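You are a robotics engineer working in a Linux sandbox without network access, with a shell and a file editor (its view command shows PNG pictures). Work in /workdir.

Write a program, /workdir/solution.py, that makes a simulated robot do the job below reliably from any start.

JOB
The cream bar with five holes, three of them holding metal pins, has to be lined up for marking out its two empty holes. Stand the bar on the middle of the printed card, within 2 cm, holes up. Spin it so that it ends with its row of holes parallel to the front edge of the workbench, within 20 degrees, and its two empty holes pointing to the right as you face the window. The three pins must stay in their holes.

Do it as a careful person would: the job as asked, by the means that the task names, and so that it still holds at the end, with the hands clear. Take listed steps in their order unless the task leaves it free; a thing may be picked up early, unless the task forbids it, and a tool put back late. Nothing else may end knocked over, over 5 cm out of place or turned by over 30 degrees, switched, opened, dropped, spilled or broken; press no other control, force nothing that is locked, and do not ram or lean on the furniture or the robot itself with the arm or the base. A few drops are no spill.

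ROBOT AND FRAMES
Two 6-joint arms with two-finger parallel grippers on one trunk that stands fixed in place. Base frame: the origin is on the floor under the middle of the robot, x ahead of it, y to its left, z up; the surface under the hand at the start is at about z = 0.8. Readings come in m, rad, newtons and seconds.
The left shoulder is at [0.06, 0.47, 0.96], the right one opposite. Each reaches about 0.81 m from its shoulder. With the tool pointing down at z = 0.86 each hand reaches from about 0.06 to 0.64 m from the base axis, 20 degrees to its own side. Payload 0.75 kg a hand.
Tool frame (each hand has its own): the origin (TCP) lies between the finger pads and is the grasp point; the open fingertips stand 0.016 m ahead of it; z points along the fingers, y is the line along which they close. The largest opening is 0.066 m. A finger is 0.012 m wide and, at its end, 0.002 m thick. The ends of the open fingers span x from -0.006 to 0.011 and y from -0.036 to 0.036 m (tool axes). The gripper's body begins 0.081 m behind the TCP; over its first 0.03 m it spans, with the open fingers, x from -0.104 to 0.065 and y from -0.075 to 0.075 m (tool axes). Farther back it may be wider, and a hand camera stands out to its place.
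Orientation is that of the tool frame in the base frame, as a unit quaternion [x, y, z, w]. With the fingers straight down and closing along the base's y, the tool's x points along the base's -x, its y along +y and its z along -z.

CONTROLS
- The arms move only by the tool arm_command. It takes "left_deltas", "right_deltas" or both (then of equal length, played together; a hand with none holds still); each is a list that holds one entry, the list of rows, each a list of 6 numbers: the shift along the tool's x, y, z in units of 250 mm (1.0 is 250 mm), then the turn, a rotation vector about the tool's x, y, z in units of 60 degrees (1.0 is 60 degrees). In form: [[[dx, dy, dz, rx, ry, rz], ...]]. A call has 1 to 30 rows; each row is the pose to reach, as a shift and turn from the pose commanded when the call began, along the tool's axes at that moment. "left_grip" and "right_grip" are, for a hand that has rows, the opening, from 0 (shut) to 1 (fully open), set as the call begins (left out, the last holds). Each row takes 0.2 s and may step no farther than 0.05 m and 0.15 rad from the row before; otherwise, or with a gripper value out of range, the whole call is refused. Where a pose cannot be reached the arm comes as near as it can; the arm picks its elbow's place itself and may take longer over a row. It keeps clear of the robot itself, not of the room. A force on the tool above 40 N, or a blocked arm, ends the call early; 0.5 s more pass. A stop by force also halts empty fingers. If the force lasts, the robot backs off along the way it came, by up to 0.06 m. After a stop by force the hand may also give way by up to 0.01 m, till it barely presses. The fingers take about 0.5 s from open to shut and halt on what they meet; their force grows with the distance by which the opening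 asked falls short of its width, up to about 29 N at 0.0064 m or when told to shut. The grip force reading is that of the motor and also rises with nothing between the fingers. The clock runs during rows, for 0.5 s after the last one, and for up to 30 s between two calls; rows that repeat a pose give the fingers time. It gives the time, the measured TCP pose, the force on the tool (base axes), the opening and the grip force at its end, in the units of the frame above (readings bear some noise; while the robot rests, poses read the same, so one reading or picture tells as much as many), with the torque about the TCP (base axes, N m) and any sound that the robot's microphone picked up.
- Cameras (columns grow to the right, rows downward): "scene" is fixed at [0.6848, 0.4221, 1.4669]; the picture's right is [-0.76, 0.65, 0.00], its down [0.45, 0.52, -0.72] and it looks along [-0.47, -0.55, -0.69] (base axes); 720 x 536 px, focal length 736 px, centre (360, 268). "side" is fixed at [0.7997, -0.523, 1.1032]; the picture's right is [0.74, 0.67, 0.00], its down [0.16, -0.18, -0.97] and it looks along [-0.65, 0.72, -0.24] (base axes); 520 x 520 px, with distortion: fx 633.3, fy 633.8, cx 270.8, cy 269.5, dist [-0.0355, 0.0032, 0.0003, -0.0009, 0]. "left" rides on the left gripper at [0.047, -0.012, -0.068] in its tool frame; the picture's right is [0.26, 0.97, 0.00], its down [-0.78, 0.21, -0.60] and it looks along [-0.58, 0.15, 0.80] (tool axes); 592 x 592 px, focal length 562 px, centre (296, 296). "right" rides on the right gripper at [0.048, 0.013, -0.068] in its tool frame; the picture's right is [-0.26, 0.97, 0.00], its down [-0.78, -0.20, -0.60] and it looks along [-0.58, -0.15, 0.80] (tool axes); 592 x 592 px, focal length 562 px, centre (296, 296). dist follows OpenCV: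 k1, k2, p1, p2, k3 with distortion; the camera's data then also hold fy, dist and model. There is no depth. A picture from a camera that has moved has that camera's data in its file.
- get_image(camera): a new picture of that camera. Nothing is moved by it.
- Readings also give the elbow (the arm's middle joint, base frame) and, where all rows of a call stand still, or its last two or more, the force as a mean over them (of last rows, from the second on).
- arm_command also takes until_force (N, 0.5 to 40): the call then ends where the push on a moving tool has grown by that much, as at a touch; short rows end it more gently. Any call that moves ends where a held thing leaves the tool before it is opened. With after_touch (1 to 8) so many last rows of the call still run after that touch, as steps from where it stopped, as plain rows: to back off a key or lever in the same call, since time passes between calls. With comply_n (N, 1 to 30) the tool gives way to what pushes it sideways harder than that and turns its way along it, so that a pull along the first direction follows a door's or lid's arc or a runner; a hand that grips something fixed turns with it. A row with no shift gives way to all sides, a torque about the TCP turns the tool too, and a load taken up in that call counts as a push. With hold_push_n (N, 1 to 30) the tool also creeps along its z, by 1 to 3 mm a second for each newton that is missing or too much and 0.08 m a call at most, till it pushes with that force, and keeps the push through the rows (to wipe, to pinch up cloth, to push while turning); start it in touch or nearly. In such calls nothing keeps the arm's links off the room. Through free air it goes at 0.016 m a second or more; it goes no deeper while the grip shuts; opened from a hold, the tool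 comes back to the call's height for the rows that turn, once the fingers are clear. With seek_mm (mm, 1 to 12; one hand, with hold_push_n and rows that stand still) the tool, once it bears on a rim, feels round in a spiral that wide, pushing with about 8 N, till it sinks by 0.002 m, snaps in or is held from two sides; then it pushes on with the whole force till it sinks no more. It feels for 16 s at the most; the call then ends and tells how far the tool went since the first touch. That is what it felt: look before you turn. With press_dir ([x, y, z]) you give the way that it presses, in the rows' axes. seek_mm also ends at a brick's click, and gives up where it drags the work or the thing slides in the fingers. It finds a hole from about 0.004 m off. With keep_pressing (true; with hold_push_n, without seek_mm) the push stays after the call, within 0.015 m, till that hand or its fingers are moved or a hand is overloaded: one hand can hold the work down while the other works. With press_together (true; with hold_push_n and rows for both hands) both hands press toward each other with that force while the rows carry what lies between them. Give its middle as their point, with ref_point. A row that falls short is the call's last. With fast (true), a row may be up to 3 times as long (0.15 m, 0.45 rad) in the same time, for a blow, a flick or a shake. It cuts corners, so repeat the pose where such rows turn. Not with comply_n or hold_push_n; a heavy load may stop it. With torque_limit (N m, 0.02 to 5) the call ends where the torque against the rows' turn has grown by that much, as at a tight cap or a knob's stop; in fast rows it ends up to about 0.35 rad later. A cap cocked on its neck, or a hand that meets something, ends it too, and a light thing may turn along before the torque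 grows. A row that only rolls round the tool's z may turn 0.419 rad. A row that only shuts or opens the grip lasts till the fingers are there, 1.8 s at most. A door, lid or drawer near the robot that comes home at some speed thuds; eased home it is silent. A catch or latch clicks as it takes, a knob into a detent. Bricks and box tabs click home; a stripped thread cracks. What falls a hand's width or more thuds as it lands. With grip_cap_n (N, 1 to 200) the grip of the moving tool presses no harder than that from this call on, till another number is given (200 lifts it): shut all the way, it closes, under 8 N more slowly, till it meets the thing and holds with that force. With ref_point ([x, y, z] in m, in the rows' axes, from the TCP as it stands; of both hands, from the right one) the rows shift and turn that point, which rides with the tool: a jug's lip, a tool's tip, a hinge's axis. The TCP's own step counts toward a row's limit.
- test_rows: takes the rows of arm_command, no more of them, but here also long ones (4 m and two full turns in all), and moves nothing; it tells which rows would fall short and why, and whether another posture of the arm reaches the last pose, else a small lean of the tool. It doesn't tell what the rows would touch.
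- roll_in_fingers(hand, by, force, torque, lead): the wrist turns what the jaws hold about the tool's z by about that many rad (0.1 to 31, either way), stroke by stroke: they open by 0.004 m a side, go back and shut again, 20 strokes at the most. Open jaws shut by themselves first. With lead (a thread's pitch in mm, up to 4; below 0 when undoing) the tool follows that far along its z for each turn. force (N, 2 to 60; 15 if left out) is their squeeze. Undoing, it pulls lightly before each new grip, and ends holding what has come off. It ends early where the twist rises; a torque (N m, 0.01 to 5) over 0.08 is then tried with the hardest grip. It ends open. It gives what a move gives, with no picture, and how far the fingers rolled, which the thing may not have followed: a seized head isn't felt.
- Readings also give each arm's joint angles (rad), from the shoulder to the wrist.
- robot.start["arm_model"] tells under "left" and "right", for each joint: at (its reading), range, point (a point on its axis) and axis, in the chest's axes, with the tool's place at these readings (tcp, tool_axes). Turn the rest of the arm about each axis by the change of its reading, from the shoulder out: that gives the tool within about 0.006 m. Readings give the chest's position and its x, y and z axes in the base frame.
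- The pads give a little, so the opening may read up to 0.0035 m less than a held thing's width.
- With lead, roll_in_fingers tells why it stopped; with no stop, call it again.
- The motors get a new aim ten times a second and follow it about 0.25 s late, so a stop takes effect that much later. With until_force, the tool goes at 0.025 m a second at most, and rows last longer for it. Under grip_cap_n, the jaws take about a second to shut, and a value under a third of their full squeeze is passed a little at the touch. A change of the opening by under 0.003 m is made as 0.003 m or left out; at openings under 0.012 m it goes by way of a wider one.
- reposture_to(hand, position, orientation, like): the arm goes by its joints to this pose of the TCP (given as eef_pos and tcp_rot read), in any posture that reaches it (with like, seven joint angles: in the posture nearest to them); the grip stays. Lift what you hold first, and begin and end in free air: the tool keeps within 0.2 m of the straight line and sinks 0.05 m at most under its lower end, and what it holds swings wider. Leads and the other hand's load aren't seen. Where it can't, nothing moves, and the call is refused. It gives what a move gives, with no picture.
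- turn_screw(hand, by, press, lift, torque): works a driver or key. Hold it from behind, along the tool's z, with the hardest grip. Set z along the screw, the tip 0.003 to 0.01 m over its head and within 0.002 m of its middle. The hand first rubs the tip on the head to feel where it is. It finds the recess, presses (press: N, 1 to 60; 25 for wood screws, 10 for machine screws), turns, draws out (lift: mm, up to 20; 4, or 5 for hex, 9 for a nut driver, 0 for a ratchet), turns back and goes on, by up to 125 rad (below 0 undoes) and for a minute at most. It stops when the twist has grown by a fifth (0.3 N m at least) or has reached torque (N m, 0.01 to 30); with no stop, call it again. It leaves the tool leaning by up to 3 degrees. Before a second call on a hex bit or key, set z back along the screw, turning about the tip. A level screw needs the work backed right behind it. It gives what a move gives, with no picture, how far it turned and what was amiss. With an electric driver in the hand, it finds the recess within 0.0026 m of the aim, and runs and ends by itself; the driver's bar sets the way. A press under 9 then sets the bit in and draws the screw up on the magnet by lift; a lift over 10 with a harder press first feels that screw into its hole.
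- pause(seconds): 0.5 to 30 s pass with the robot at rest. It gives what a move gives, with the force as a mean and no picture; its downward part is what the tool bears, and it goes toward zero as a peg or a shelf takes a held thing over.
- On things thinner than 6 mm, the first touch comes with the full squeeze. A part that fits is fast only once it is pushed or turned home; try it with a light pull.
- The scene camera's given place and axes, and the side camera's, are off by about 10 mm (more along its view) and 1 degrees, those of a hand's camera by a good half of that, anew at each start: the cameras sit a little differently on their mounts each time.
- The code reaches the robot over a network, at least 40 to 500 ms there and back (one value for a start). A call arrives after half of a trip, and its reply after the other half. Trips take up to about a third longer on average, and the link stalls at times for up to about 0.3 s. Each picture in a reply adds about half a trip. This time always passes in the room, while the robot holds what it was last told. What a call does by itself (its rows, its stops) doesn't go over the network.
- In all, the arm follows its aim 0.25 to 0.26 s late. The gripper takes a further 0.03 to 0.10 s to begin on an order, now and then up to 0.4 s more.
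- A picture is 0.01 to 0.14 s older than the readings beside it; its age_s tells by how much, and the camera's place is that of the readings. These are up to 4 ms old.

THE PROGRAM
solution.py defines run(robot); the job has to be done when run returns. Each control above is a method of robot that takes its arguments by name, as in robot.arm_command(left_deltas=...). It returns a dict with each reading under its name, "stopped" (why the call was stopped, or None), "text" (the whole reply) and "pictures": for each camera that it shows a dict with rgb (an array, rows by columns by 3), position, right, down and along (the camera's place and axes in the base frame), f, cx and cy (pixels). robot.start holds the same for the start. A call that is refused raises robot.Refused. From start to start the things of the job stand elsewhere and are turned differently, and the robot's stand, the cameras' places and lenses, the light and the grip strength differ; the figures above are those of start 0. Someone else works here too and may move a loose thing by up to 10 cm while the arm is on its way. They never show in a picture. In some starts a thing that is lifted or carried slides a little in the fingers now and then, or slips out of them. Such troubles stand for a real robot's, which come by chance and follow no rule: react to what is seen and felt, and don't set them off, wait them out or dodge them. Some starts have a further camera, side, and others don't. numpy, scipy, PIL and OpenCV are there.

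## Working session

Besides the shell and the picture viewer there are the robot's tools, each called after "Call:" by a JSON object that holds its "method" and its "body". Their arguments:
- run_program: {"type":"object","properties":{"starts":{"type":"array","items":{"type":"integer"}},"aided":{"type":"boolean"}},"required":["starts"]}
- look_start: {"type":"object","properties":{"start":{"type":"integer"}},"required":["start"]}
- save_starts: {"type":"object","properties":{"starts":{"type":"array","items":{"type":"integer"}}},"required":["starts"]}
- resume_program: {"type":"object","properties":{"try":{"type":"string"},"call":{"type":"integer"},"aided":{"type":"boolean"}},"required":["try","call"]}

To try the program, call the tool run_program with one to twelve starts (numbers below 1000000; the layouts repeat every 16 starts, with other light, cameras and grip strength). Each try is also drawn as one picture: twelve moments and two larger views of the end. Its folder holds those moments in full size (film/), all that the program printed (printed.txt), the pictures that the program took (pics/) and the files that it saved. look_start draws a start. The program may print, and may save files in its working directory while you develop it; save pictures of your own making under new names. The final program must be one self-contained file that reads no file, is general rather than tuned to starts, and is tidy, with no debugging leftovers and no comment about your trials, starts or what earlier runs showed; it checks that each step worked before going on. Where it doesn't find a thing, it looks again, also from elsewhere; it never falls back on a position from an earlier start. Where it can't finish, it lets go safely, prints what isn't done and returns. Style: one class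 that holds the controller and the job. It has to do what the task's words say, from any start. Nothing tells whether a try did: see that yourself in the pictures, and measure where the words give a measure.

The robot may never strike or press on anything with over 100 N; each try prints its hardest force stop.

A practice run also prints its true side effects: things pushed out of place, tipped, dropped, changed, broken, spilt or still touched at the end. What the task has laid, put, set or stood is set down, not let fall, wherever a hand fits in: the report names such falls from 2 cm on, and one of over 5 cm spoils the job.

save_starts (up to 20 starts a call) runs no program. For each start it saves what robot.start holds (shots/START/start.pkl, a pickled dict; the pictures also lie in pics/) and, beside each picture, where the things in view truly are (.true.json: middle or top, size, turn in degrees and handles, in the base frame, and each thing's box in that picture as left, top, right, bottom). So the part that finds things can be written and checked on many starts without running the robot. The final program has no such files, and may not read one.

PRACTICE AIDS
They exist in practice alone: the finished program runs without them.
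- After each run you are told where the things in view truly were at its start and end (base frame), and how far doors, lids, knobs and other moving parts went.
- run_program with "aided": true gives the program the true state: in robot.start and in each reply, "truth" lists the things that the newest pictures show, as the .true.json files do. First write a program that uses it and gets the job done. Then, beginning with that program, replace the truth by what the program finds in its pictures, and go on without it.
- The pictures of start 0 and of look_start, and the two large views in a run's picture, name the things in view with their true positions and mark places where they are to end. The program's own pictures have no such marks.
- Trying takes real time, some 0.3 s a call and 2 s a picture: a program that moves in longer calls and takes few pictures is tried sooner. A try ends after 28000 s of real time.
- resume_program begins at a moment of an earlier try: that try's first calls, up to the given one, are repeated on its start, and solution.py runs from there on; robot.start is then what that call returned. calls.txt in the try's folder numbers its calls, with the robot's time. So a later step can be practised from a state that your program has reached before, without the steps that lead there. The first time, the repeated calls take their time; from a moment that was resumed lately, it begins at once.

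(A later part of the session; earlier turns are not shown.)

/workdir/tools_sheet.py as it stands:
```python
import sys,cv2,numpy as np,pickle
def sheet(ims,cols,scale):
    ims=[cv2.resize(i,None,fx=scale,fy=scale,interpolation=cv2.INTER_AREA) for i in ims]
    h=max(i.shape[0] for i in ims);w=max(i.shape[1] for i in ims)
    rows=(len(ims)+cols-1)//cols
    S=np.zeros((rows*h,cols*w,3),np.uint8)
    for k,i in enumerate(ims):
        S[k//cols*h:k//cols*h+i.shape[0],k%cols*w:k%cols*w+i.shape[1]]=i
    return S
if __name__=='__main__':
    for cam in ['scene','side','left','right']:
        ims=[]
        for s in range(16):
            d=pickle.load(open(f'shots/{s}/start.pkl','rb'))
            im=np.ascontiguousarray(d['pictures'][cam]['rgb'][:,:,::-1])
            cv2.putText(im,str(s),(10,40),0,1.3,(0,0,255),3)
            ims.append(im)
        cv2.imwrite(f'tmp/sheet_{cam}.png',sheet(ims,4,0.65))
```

Call:
{"method": "run_program", "body": {"starts": [0], "aided": true}}

```text
start 0: the program ran to its end; ended at 28 s after 28 calls; force stops 0; side effects: none; picture: runs/004_start0/film.png
truly, at the start (base frame, m): pin rack middle [0.4, 0.1, 0.811], turned -30.0 degrees; test card middle [0.457, -0.08, 0.8], turned 0.0 degrees; dowel pin middle [0.352, 0.128, 0.831], turned -30.0 degrees; dowel pin middle [0.376, 0.114, 0.831], turned -30.0 degrees; dowel pin middle [0.4, 0.1, 0.831], turned -30.0 degrees
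truly, at the end (base frame, m): pin rack middle [0.4, 0.099, 0.811], turned -36.0 degrees; test card middle [0.457, -0.08, 0.8], turned 0.0 degrees; dowel pin middle [0.354, 0.132, 0.831], turned -37.0 degrees; dowel pin middle [0.377, 0.114, 0.831], turned -27.0 degrees; dowel pin middle [0.399, 0.099, 0.831], turned -22.0 degrees
truly, parts that move: vise release button slides from 0 (shut) to 6 (open) mm: -0 at the start, -0 to -0 on the way, -0 at the end
, -0.08, 0.8], 0.0, 0), ('parts bin', [0.732, -0.061, 0.838], -92.0, 0)]
scene [('pin rack', [0.4, 0.099, 0.811], -36.0, 0), ('test card', [0.457, -0.08, 0.8], 0.0, 0), ('parts bin', [0.732, -0.061, 0.838], -92.0, 0)]
left t 20.5 to [0.34 0.04 0.81] err [ 0.1  3.1 41.6] [ 0.5673  0.081  -0.    ] F [-4.5, 8.6, -3.5] gap 0.0 23.0 stopped in row 3 (left hand): the force on the tool changed by as much as was asked; the commanded pose now lies on the row's line, as far along as the tool got []
left [('pin rack', [0.4, 0.099, 0.811], -36.0, 0), ('test card', [0.457, -0.08, 0.8], 0.0, 0), ('parts bin', [0.732, -0.061, 0.838], -92.0, 0)]
time: 20.5
left_eef_pos: [0.3401, 0.0431, 0.8516]
left_tcp_rot: [0.707, 0.707, 0.003, -0.004]
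left_wrist_force: [-4.5, 8.6, -3.5]
left_wrist_torque: [-0.31, -0.11, -0.02]
left_finger_gap: 0.0
left_finger_force: 23.0
left_joint angles: [0.991, 0.667, 0.0, 1.269, -0.005, 1.215, -0.578]
left_elbow: [0.1869, 0.2751, 1.1591]
right_eef_pos: [0.248, -0.3486, 1.0507]
right_tcp_rot: [0.001, 1.0, -0.002, -0.006]
right_wrist_force: [-2.6, -1.5, -2.0]
right_wrist_torque: [0.01, -0.19, 0.0]
right_finger_gap: 0.0661
right_finger_force: 0.0
right_joint angles: [0.571, -0.438, 0.0, 2.032, 0.003, 1.562, 0.571]
right_elbow: [-0.002, -0.5101, 1.257]
left joints allow a turn about the tool's z of: [2.443, -3.491]
chest position: [0.0, -0.0001, 0.9599]
chest axes: [[1.0, 0.0, 0.0], [0.0, 1.0, 0.0], [0.0, 0.0, 1.0]]
stopped in row 3 (left hand): the force on the tool changed by as much as was asked; the commanded pose now lies on the row's line, as far along as the tool got
left t 21.9 to [0.34 0.04 0.81] err [-0.6  3.7 43.9] [ 1.0535  0.4052 -0.    ] F [-6.5, 10.0, -2.8] gap 0.0657 0.0 None []
left [('pin rack', [0.4, 0.099, 0.811], -36.0, 0), ('test card', [0.457, -0.08, 0.8], 0.0, 0), ('parts bin', [0.732, -0.061, 0.838], -92.0, 0)]
left t 24.1 to [0.34 0.04 0.95] err [ 0.6 -0.3 30.4] [ 2.1082  1.1352 -0.0811] F [-1.0, 1.4, -8.4] gap 0.0657 0.1 None []
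left [('pin rack', [0.4, 0.099, 0.811], -36.0, 0), ('test card', [0.457, -0.08, 0.8], 0.0, 0), ('parts bin', [0.732, -0.061, 0.838], -92.0, 0)]
left t 27.8 to [0.25 0.35 1.05] err [ 1.1 -1.  50.3] [ 0.4584  0.4584 -0.6875] F [9.2, -6.3, 6.4] gap 0.0657 0.1 None []
scene [('pin rack', [0.4, 0.099, 0.811], -36.0, 0), ('test card', [0.457, -0.08, 0.8], 0.0, 0)]
right hand would fall short: row 1 (row 1: the arm is stretched; short by 0.215 m and 0.0 rad; no clear posture reaches the last pose from here)
```

```bash
cd /workdir; grep -E "^(left|right) t |^left \[" runs/004_start0/printed.txt | cut -c1-170 | head -20; cat > tmp/show.py <<'E'
import sys,glob,cv2
sys.path.insert(0,'/workdir')
from tools_sheet import sheet
run=sys.argv[1];pat=sys.argv[2] if len(sys.argv)>2 else '*';cols=int(sys.argv[3]) if len(sys.argv)>3 else 4;sc=float(sys.argv[4]) if len(sys.argv)>4 else 0.6
fs=sorted(glob.glob(f'{run}/pics/{pat}.png'))
ims=[]
for f in fs:
    i=cv2.imread(f);cv2.putText(i,f.split('/')[-1][:-4],(10,30),0,0.9,(0,0,255),2);ims.append(i)
cv2.imwrite('/workdir/tmp/a.png',sheet(ims,cols,sc));print(len(fs))
E
python tmp/show.py runs/004_start0 '*left' 4 0.65; ls runs/004_start0
```

```text
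right t 2.5 to [ 0.25 -0.35  1.05] err [-0.8  3.7  2.1] [-0.2292  0.6875  0.    ] F [7.9, 5.6, 6.2] gap 0.0661 0.0 None []
left t 4.1 to [0.3584 0.124  0.98  ] err [-3.5308  0.3     2.7   ] [ 0.5908  0.4346 -0.1285] F [-10.1, 10.7, -1.9] gap 0.0661 0.0 None []
left [('pin rack', [0.4, 0.1, 0.811], -30.0, 0), ('test card', [0.457, -0.08, 0.8], 0.0, 0), ('parts bin', [0.732, -0.061, 0.838], -92.0, 0)]
left t 5.5 to [0.3931 0.104  0.92  ] err [-4.5718  3.      2.1   ] [ 0.6506  0.6564 -0.2689] F [-12.3, 13.3, -2.2] gap 0.0661 0.1 None []
left [('pin rack', [0.4, 0.1, 0.811], -30.0, 0), ('test card', [0.457, -0.08, 0.8], 0.0, 0), ('parts bin', [0.732, -0.061, 0.838], -92.0, 0), ('vise release button', [0.8
left t 6.8 to [0.3931 0.104  0.88  ] err [-0.9718 -0.3     7.6   ] [ 0.1404  0.0811 -0.2689] F [2.4, -2.5, 5.7] gap 0.0661 0.2 None []
left [('pin rack', [0.4, 0.1, 0.811], -30.0, 0), ('test card', [0.457, -0.08, 0.8], 0.0, 0), ('parts bin', [0.732, -0.061, 0.838], -92.0, 0), ('vise release button', [0.8
left t 7.8 to [0.3931 0.104  0.86  ] err [-0.0718 -1.1     7.4   ] [ 0.1107 -0.0297 -0.2689] F [1.3, -2.3, 4.8] gap 0.0661 0.1 None []
left [('pin rack', [0.4, 0.1, 0.811], -30.0, 0), ('test card', [0.457, -0.08, 0.8], 0.0, 0), ('parts bin', [0.732, -0.061, 0.838], -92.0, 0), ('vise release button', [0.8
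left t 9.7 to [0.3931 0.104  0.83  ] err [-0.1718 -0.8     7.6   ] [ 0.1404  0.0811 -0.2689] F [2.1, -3.0, 5.6] gap 0.0661 0.0 None []
left [('pin rack', [0.4, 0.1, 0.811], -30.0, 0), ('test card', [0.457, -0.08, 0.8], 0.0, 0), ('parts bin', [0.732, -0.061, 0.838], -92.0, 0), ('vise release button', [0.8
left t 14.3 to [0.3931 0.104  0.83  ] err [ 0.6282 -0.7     8.3   ] [-0.17   -0.1917  0.0929] F [0.8, -1.2, 6.5] gap 0.0 22.9 None []
left [('pin rack', [0.405, 0.095, 0.811], -37.0, 0), ('test card', [0.457, -0.08, 0.8], 0.0, 0), ('parts bin', [0.732, -0.061, 0.838], -92.0, 0), ('vise release button', 
left t 15.9 to [0.3931 0.104  0.86  ] err [ -4.6718   5.1    -17.1   ] [2.0024 1.7174 0.0929] F [-0.7, 0.5, -9.3] gap 0.0 22.3 None []
left [('pin rack', [0.4, 0.099, 0.811], -36.0, 0), ('test card', [0.457, -0.08, 0.8], 0.0, 0), ('parts bin', [0.732, -0.061, 0.838], -92.0, 0), ('vise release button', [0
left t 18.6 to [0.34 0.04 0.86] err [0.3 3.1 3.1] [0.1621 0.     0.3242] F [-11.0, 17.9, 0.0] gap 0.0 22.5 None []
left [('pin rack', [0.4, 0.099, 0.811], -36.0, 0), ('test card', [0.457, -0.08, 0.8], 0.0, 0), ('parts bin', [0.732, -0.061, 0.838], -92.0, 0)]
left t 20.5 to [0.34 0.04 0.81] err [ 0.1  3.1 41.6] [ 0.5673  0.081  -0.    ] F [-4.5, 8.6, -3.5] gap 0.0 23.0 stopped in row 3 (left hand): the force on the tool change
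left [('pin rack', [0.4, 0.099, 0.811], -36.0, 0), ('test card', [0.457, -0.08, 0.8], 0.0, 0), ('parts bin', [0.732, -0.061, 0.838], -92.0, 0)]
left t 21.9 to [0.34 0.04 0.81] err [-0.6  3.7 43.9] [ 1.0535  0.4052 -0.    ] F [-6.5, 10.0, -2.8] gap 0.0657 0.0 None []
12
calls.txt
film
film.png
log.pkl
pics
printed.txt
solution.py
```

View /workdir/tmp/a.png

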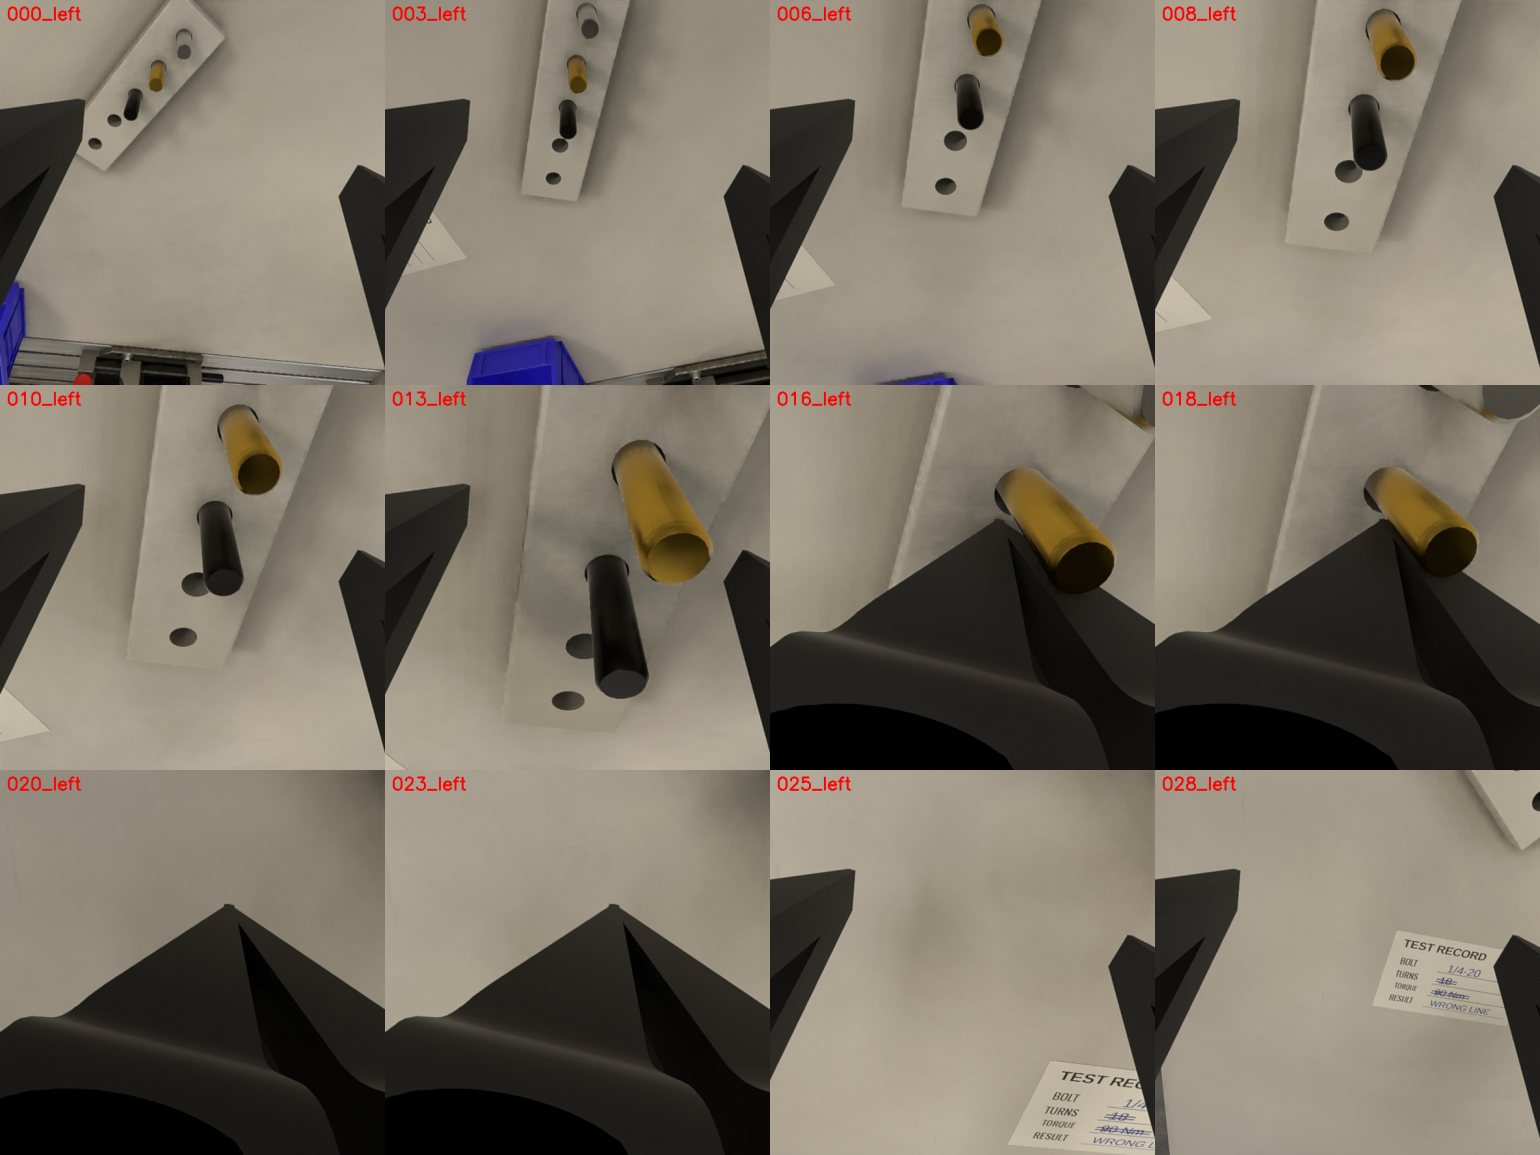

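```bash
cd /workdir; cat > tmp/a.py <<'E'
import json,pickle,numpy as np,cv2,sys
sys.path.insert(0,'.')
from tools_sheet import sheet
ims=[]
for s,c in [(10,'left'),(9,'right')]:
    d=pickle.load(open(f'shots/{s}/start.pkl','rb'))
    im=d['pictures'][c]['rgb'][:,:,::-1]
    ims.append(cv2.resize((255*(im/255.)**0.6).astype('u1'),(800,800)))
for s,n in [(2,1),(6,1),(13,0),(4,0)]:
    d=pickle.load(open(f'shots/{s}/start.pkl','rb'))
    t=json.load(open(f'shots/{s}/pics/000_scene.true.json'))['things'][n]['box']
    cx,cy=(t[0]+t[2])//2,min(536-80,(t[1]+t[3])//2)
    im=d['pictures']['scene']['rgb'][cy-80:cy+80,cx-80:cx+80,::-1]
    ims.append(cv2.resize(im,(400,400),interpolation=cv2.INTER_CUBIC))
cv2.imwrite('tmp/a.png',np.vstack([np.hstack(ims[:2]),np.hstack(ims[2:])]))
E
python tmp/a.py
```

```text
(no output)
```

View /workdir/tmp/a.png

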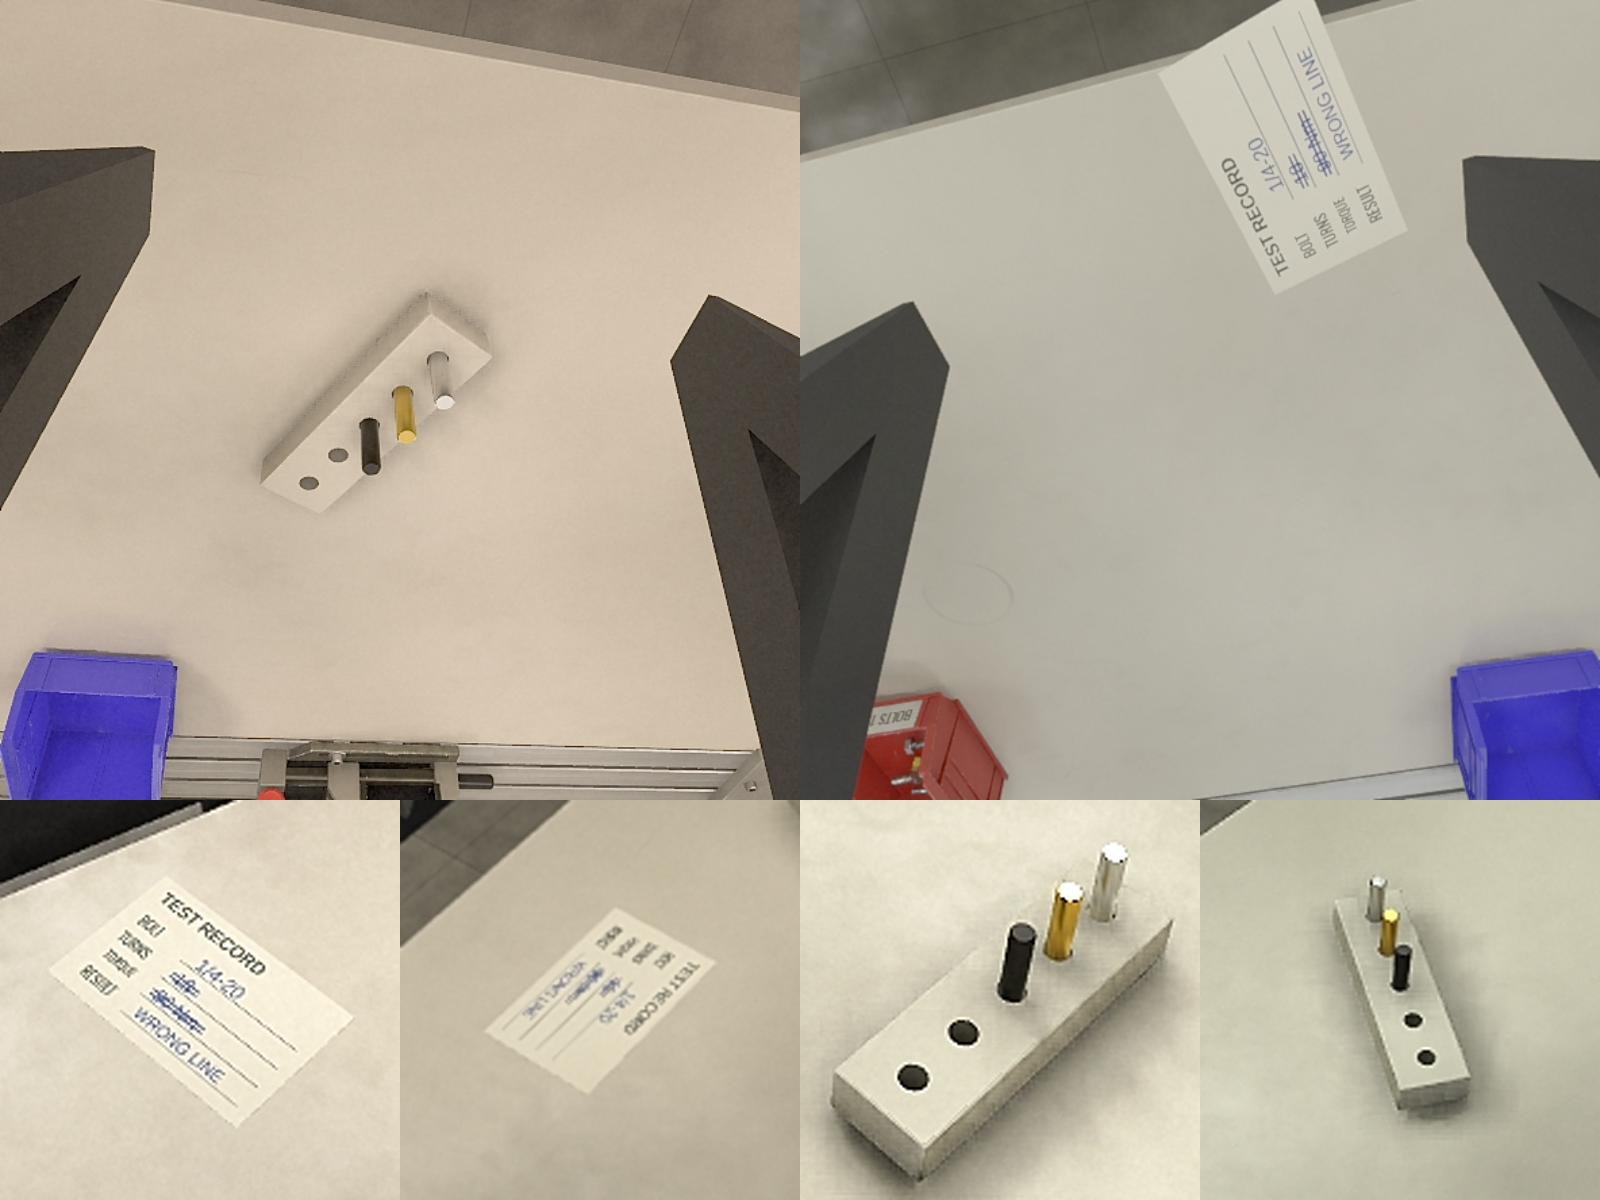

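Call:
{"method": "save_starts", "body": {"starts": [16,17,18,19,20,21,22,23,24,25,26,27,28,29,30,31,32,33,34,35]}}

```text
shots/16: start.pkl, pics/000_scene.true.json, pics/000_right.true.json, pics/000_left.true.json, pics/000_side.true.json
shots/17: start.pkl, pics/000_scene.true.json, pics/000_right.true.json, pics/000_left.true.json, pics/000_side.true.json
shots/18: start.pkl, pics/000_scene.true.json, pics/000_right.true.json, pics/000_left.true.json, pics/000_side.true.json
shots/19: start.pkl, pics/000_scene.true.json, pics/000_right.true.json, pics/000_left.true.json, pics/000_side.true.json
shots/20: start.pkl, pics/000_scene.true.json, pics/000_right.true.json, pics/000_left.true.json, pics/000_side.true.json
shots/21: start.pkl, pics/000_scene.true.json, pics/000_right.true.json, pics/000_left.true.json, pics/000_side.true.json
shots/22: start.pkl, pics/000_scene.true.json, pics/000_right.true.json, pics/000_left.true.json, pics/000_side.true.json
shots/23: start.pkl, pics/000_scene.true.json, pics/000_right.true.json, pics/000_left.true.json, pics/000_side.true.json
shots/24: start.pkl, pics/000_scene.true.json, pics/000_right.true.json, pics/000_left.true.json, pics/000_side.true.json
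shots/25: start.pkl, pics/000_scene.true.json, pics/000_right.true.json, pics/000_left.true.json, pics/000_side.true.json
shots/26: start.pkl, pics/000_scene.true.json, pics/000_right.true.json, pics/000_left.true.json, pics/000_side.true.json
shots/27: start.pkl, pics/000_scene.true.json, pics/000_right.true.json, pics/000_left.true.json, pics/000_side.true.json
shots/28: start.pkl, pics/000_scene.true.json, pics/000_right.true.json, pics/000_left.true.json, pics/000_side.true.json
shots/29: start.pkl, pics/000_scene.true.json, pics/000_right.true.json, pics/000_left.true.json, pics/000_side.true.json
shots/30: start.pkl, pics/000_scene.true.json, pics/000_right.true.json, pics/000_left.true.json, pics/000_side.true.json
shots/31: start.pkl, pics/000_scene.true.json, pics/000_right.true.json, pics/000_left.true.json, pics/000_side.true.json
shots/32: start.pkl, pics/000_scene.true.json, pics/000_right.true.json, pics/000_left.true.json, pics/000_side.true.json
shots/33: start.pkl, pics/000_scene.true.json, pics/000_right.true.json, pics/000_left.true.json, pics/000_side.true.json
shots/34: start.pkl, pics/000_scene.true.json, pics/000_right.true.json, pics/000_left.true.json, pics/000_side.true.json
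shots/35: start.pkl, pics/000_scene.true.json, pics/000_right.true.json, pics/000_left.true.json, pics/000_side.true.json
```

Call:
{"method": "save_starts", "body": {"starts": [36,37,38,39,40,41,42,43,44,45,46,47,48,49,50,51,52,53,54,55]}}

```text
shots/36: start.pkl, pics/000_scene.true.json, pics/000_right.true.json, pics/000_left.true.json, pics/000_side.true.json
shots/37: start.pkl, pics/000_scene.true.json, pics/000_right.true.json, pics/000_left.true.json, pics/000_side.true.json
shots/38: start.pkl, pics/000_scene.true.json, pics/000_right.true.json, pics/000_left.true.json, pics/000_side.true.json
shots/39: start.pkl, pics/000_scene.true.json, pics/000_right.true.json, pics/000_left.true.json, pics/000_side.true.json
shots/40: start.pkl, pics/000_scene.true.json, pics/000_right.true.json, pics/000_left.true.json, pics/000_side.true.json
shots/41: start.pkl, pics/000_scene.true.json, pics/000_right.true.json, pics/000_left.true.json, pics/000_side.true.json
shots/42: start.pkl, pics/000_scene.true.json, pics/000_right.true.json, pics/000_left.true.json, pics/000_side.true.json
shots/43: start.pkl, pics/000_scene.true.json, pics/000_right.true.json, pics/000_left.true.json, pics/000_side.true.json
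shots/44: start.pkl, pics/000_scene.true.json, pics/000_right.true.json, pics/000_left.true.json, pics/000_side.true.json
shots/45: start.pkl, pics/000_scene.true.json, pics/000_right.true.json, pics/000_left.true.json, pics/000_side.true.json
shots/46: start.pkl, pics/000_scene.true.json, pics/000_right.true.json, pics/000_left.true.json, pics/000_side.true.json
shots/47: start.pkl, pics/000_scene.true.json, pics/000_right.true.json, pics/000_left.true.json, pics/000_side.true.json
shots/48: start.pkl, pics/000_scene.true.json, pics/000_right.true.json, pics/000_left.true.json, pics/000_side.true.json
shots/49: start.pkl, pics/000_scene.true.json, pics/000_right.true.json, pics/000_left.true.json, pics/000_side.true.json
shots/50: start.pkl, pics/000_scene.true.json, pics/000_right.true.json, pics/000_left.true.json, pics/000_side.true.json
shots/51: start.pkl, pics/000_scene.true.json, pics/000_right.true.json, pics/000_left.true.json, pics/000_side.true.json
shots/52: start.pkl, pics/000_scene.true.json, pics/000_right.true.json, pics/000_left.true.json, pics/000_side.true.json
shots/53: start.pkl, pics/000_scene.true.json, pics/000_right.true.json, pics/000_left.true.json, pics/000_side.true.json
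shots/54: start.pkl, pics/000_scene.true.json, pics/000_right.true.json, pics/000_left.true.json, pics/000_side.true.json
shots/55: start.pkl, pics/000_scene.true.json, pics/000_right.true.json, pics/000_left.true.json, pics/000_side.true.json
```

Call:
{"method": "save_starts", "body": {"starts": [56,57,58,59,60,61,62,63,64,65,66,67,68,69,70,71,72,73,74,75]}}

```text
shots/56: start.pkl, pics/000_scene.true.json, pics/000_right.true.json, pics/000_left.true.json, pics/000_side.true.json
shots/57: start.pkl, pics/000_scene.true.json, pics/000_right.true.json, pics/000_left.true.json, pics/000_side.true.json
shots/58: start.pkl, pics/000_scene.true.json, pics/000_right.true.json, pics/000_left.true.json, pics/000_side.true.json
shots/59: start.pkl, pics/000_scene.true.json, pics/000_right.true.json, pics/000_left.true.json, pics/000_side.true.json
shots/60: start.pkl, pics/000_scene.true.json, pics/000_right.true.json, pics/000_left.true.json, pics/000_side.true.json
shots/61: start.pkl, pics/000_scene.true.json, pics/000_right.true.json, pics/000_left.true.json, pics/000_side.true.json
shots/62: start.pkl, pics/000_scene.true.json, pics/000_right.true.json, pics/000_left.true.json, pics/000_side.true.json
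shots/63: start.pkl, pics/000_scene.true.json, pics/000_right.true.json, pics/000_left.true.json, pics/000_side.true.json
shots/64: start.pkl, pics/000_scene.true.json, pics/000_right.true.json, pics/000_left.true.json, pics/000_side.true.json
shots/65: start.pkl, pics/000_scene.true.json, pics/000_right.true.json, pics/000_left.true.json, pics/000_side.true.json
shots/66: start.pkl, pics/000_scene.true.json, pics/000_right.true.json, pics/000_left.true.json, pics/000_side.true.json
shots/67: start.pkl, pics/000_scene.true.json, pics/000_right.true.json, pics/000_left.true.json, pics/000_side.true.json
shots/68: start.pkl, pics/000_scene.true.json, pics/000_right.true.json, pics/000_left.true.json, pics/000_side.true.json
shots/69: start.pkl, pics/000_scene.true.json, pics/000_right.true.json, pics/000_left.true.json, pics/000_side.true.json
shots/70: start.pkl, pics/000_scene.true.json, pics/000_right.true.json, pics/000_left.true.json, pics/000_side.true.json
shots/71: start.pkl, pics/000_scene.true.json, pics/000_right.true.json, pics/000_left.true.json, pics/000_side.true.json
shots/72: start.pkl, pics/000_scene.true.json, pics/000_right.true.json, pics/000_left.true.json, pics/000_side.true.json
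shots/73: start.pkl, pics/000_scene.true.json, pics/000_right.true.json, pics/000_left.true.json, pics/000_side.true.json
shots/74: start.pkl, pics/000_scene.true.json, pics/000_right.true.json, pics/000_left.true.json, pics/000_side.true.json
shots/75: start.pkl, pics/000_scene.true.json, pics/000_right.true.json, pics/000_left.true.json, pics/000_side.true.json
```

```bash
cd /workdir; cat > tmp/fing.py <<'E'
import json,pickle,numpy as np,cv2,sys
sys.path.insert(0,'.')
from tools_sheet import sheet
from scipy.spatial.transform import Rotation as Rot
from scipy.optimize import least_squares
np.set_printoptions(precision=4,suppress=True,linewidth=150)
obs=[];ims=[]
for s in range(76):
    d=pickle.load(open(f'shots/{s}/start.pkl','rb'))
    for h in ['left','right']:
        p=d['pictures'][h];Rt=Rot.from_quat(d[h+'_tcp_rot']).as_matrix()
        R=np.array([p['right'],p['down'],p['along']])@Rt;c=Rt.T@(p['position']-d[h+'_eef_pos'])
        sg=1 if h=='left' else -1
        R=np.array([[.2558*sg,.9667,0],[-.776,.2053*sg,-.5965],[-.5766,.1526*sg,.8026]]);c=np.array([.0472,-.0125*sg,-.0675])
        v=cv2.GaussianBlur(p['rgb'].max(2).astype('f4'),(0,0),1)
        m=(v<0.6*np.median(v)).astype('u1');m[400:]=0
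        m=cv2.morphologyEx(m,cv2.MORPH_OPEN,np.ones((3,3)))
        n,l=cv2.connectedComponents(m)
        pts=[]
        for side in (-1,1):
            col=l[200:400,0 if side<0 else -1];col=col[col>0]
            if not len(col): pts+=[[np.nan]*2]*2;continue
            yy,xx=np.nonzero(l==np.bincount(col).argmax());uv=np.c_[xx+.5,yy+.5]
            ray=np.c_[(uv-296)/p['f'],np.ones(len(uv))]@R
            P=c+ray*((0.016-c[2])/ray[:,2:])
            for dirn in ([-1,-side*0.8],[0.35,-side]):
                sc=P[:,:2]@dirn;k=sc>sc.max()-0.00008
                pts.append(uv[k].mean(0))
        obs.append((s,h,R,c,np.array(pts),d[h+'_finger_gap']))
        if s<6:
            im=np.ascontiguousarray(p['rgb'][:400,:,::-1])
            for q in pts:
                if np.isfinite(q[0]):cv2.circle(im,tuple(int(x) for x in q),4,(0,0,255),1)
            ims.append(im)
cv2.imwrite('tmp/a.png',sheet(ims,4,0.7))
def fit(o,X):
    s,h,R,c,pts,g=o
    def res(t):
        q=(X-c-t[:3])@(R@Rot.from_rotvec(t[3:]).as_matrix()).T
        return np.r_[(q[:,:2]/q[:,2:]*562.1+296-pts).ravel(),t[3:]/0.01]
    r=least_squares(res,np.zeros(6));return r.x,r.fun[:8]
ok=[o for o in obs if np.isfinite(o[4]).all() and (o[4][:,0]>3).all() and (o[4][:,0]<589).all()]
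print(len(ok))
def model(a): return np.array([[a[0],-a[1],a[2]],[a[3],-a[4],a[5]],[a[0],a[1],a[2]],[a[3],a[4],a[5]]])
a=np.array([-.006,.033,.016,.006,.033,.016])
F=[fit(o,model(a)) for o in ok];print(np.percentile([np.abs(f[1]).max() for f in F],[10,50,80,90]))
ok=[o for o,f in zip(ok,F) if np.abs(f[1]).max()<np.percentile([np.abs(f[1]).max() for f in F],80)]
def tot(a):
    F=[fit(o,model(a)) for o in ok]
    return np.concatenate([np.r_[f[1],f[0][:3]/0.005] for f in F])
r=least_squares(tot,a,diff_step=1e-3,max_nfev=8,loss='soft_l1');a=r.x;print(a)
F=[fit(o,model(a)) for o in ok];T=np.array([f[0] for f in F]);print(np.percentile([np.abs(f[1]).max() for f in F],[10,50,80,90]))
for h in ('left','right'):
    k=np.array([o[1]==h for o in ok]);print(h,T[k].mean(0),T[k].std(0),np.abs(T[k]).max(0),np.array([f[1] for f in F])[k].mean(0))
E
python tmp/fing.py
```

```text
46
[33.1814 39.3837 47.5236 50.2918]
[-0.0122  0.0344  0.01    0.0125  0.0275  0.0216]
[10.7564 15.9459 19.2225 20.4298]
left [-0.0085 -0.0198  0.0303  0.2406 -0.0287  0.0693] [0.0074 0.0061 0.0057 0.0839 0.0395 0.083 ] [0.0348 0.0349 0.0513 0.5131 0.1235 0.3401] [  3.268   -8.1654  -4.5492   7.8493  -4.3249  13.9969   6.1597 -12.6252]
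right [-0.0027  0.017   0.0273 -0.2201 -0.0039 -0.056 ] [0.0069 0.0033 0.0026 0.0369 0.0457 0.0267] [0.0178 0.0236 0.0311 0.2775 0.1126 0.129 ] [  1.1617  13.4466  -2.9409 -11.5224  -2.6114  -9.2233   3.8571   8.3194]
```

View /workdir/tmp/a.png

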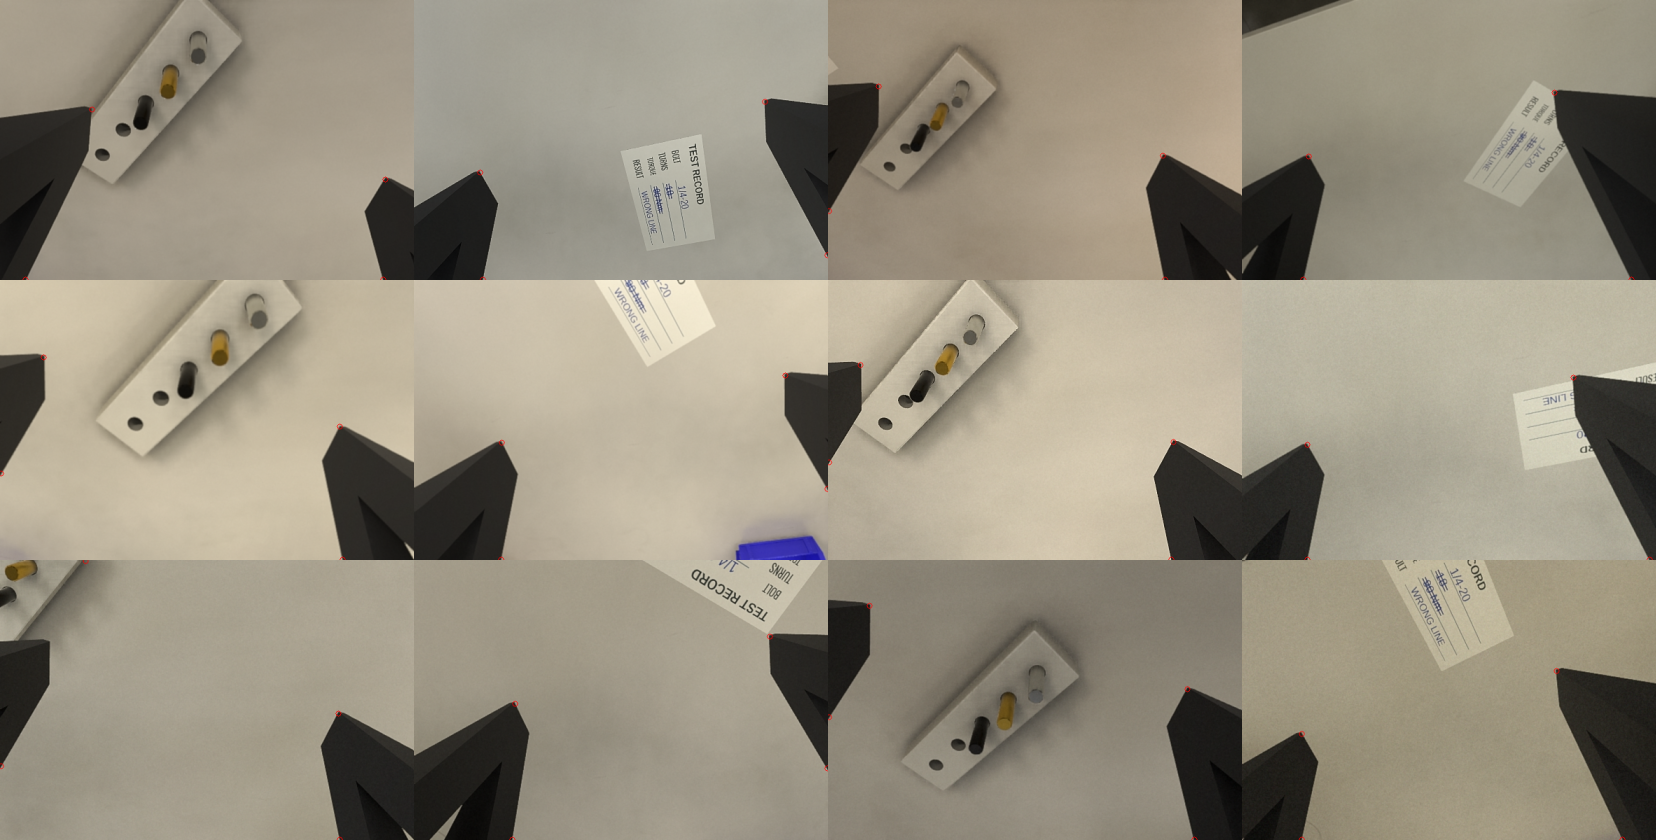

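```bash
cd /workdir; sed -i 's/for dirn in (\[-1,-side\*0.8\],\[0.35,-side\]):/for dirn in ([1,-side*0.8],[-0.3,-side]):/; s/a=np.array(\[-.006,.033,.016,.006,.033,.016\])/a=np.array([.006,.033,.016,-.006,.033,.016])/' tmp/fing.py; python tmp/fing.py
cat > tmp/a.py <<'E'
import json,pickle,numpy as np,cv2,sys
d=pickle.load(open('shots/0/start.pkl','rb'));im=d['pictures']['right']['rgb'][:,:,::-1].copy()
src=np.float32([[411,192],[430,342],[333,358],[296,214]])
d=pickle.load(open('shots/14/start.pkl','rb'));im2=d['pictures']['right']['rgb'][:,:,::-1].copy()
src2=np.float32([[310,1],[447,163],[357,236],[216,101]])
dst=np.float32([[0,0],[127,0],[127,76],[0,76]])*6+30
o=[]
for i,s in((im,src),(im2,src2)):
    w=cv2.warpPerspective(i,cv2.getPerspectiveTransform(s,dst),(822,516),flags=cv2.INTER_CUBIC)
    for x in range(-60,61,10): cv2.line(w,(int(411+6*x),0),(int(411+6*x),516),(0,0,255) if x==0 else (120,160,120),1);cv2.putText(w,str(x),(int(400+6*x),12),0,0.4,(0,0,0))
    for y in range(-30,31,10): cv2.line(w,(0,int(258-6*y)),(822,int(258-6*y)),(0,0,255) if y==0 else (120,160,120),1);cv2.putText(w,str(y),(0,int(258-6*y)),0,0.4,(0,0,0))
    o.append(w)
cv2.imwrite('tmp/b.png',np.hstack(o))
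E
python tmp/a.py
```

```text
152
[ 4.766   5.5725  6.7642 19.5171]
[ 0.0058  0.0335  0.0165 -0.004   0.0334  0.0159]
[0.6028 1.2007 2.1016 4.4047]
left [-0.003   0.0003 -0.0002  0.0046 -0.0006  0.0001] [0.0037 0.0033 0.005  0.0087 0.0048 0.005 ] [0.0105 0.008  0.0119 0.0421 0.0217 0.0149] [ 0.0425  1.3179 -0.1344 -1.4252  0.3163 -0.905  -0.2342  0.9857]
right [-0.0023 -0.0008 -0.0013 -0.0055 -0.0022 -0.0019] [0.0039 0.0041 0.0051 0.0104 0.0058 0.0055] [0.0111 0.0101 0.0148 0.0479 0.0285 0.0145] [-0.2021 -0.6882  0.0678  0.829   0.5072  1.4291 -0.4074 -1.6054]
```

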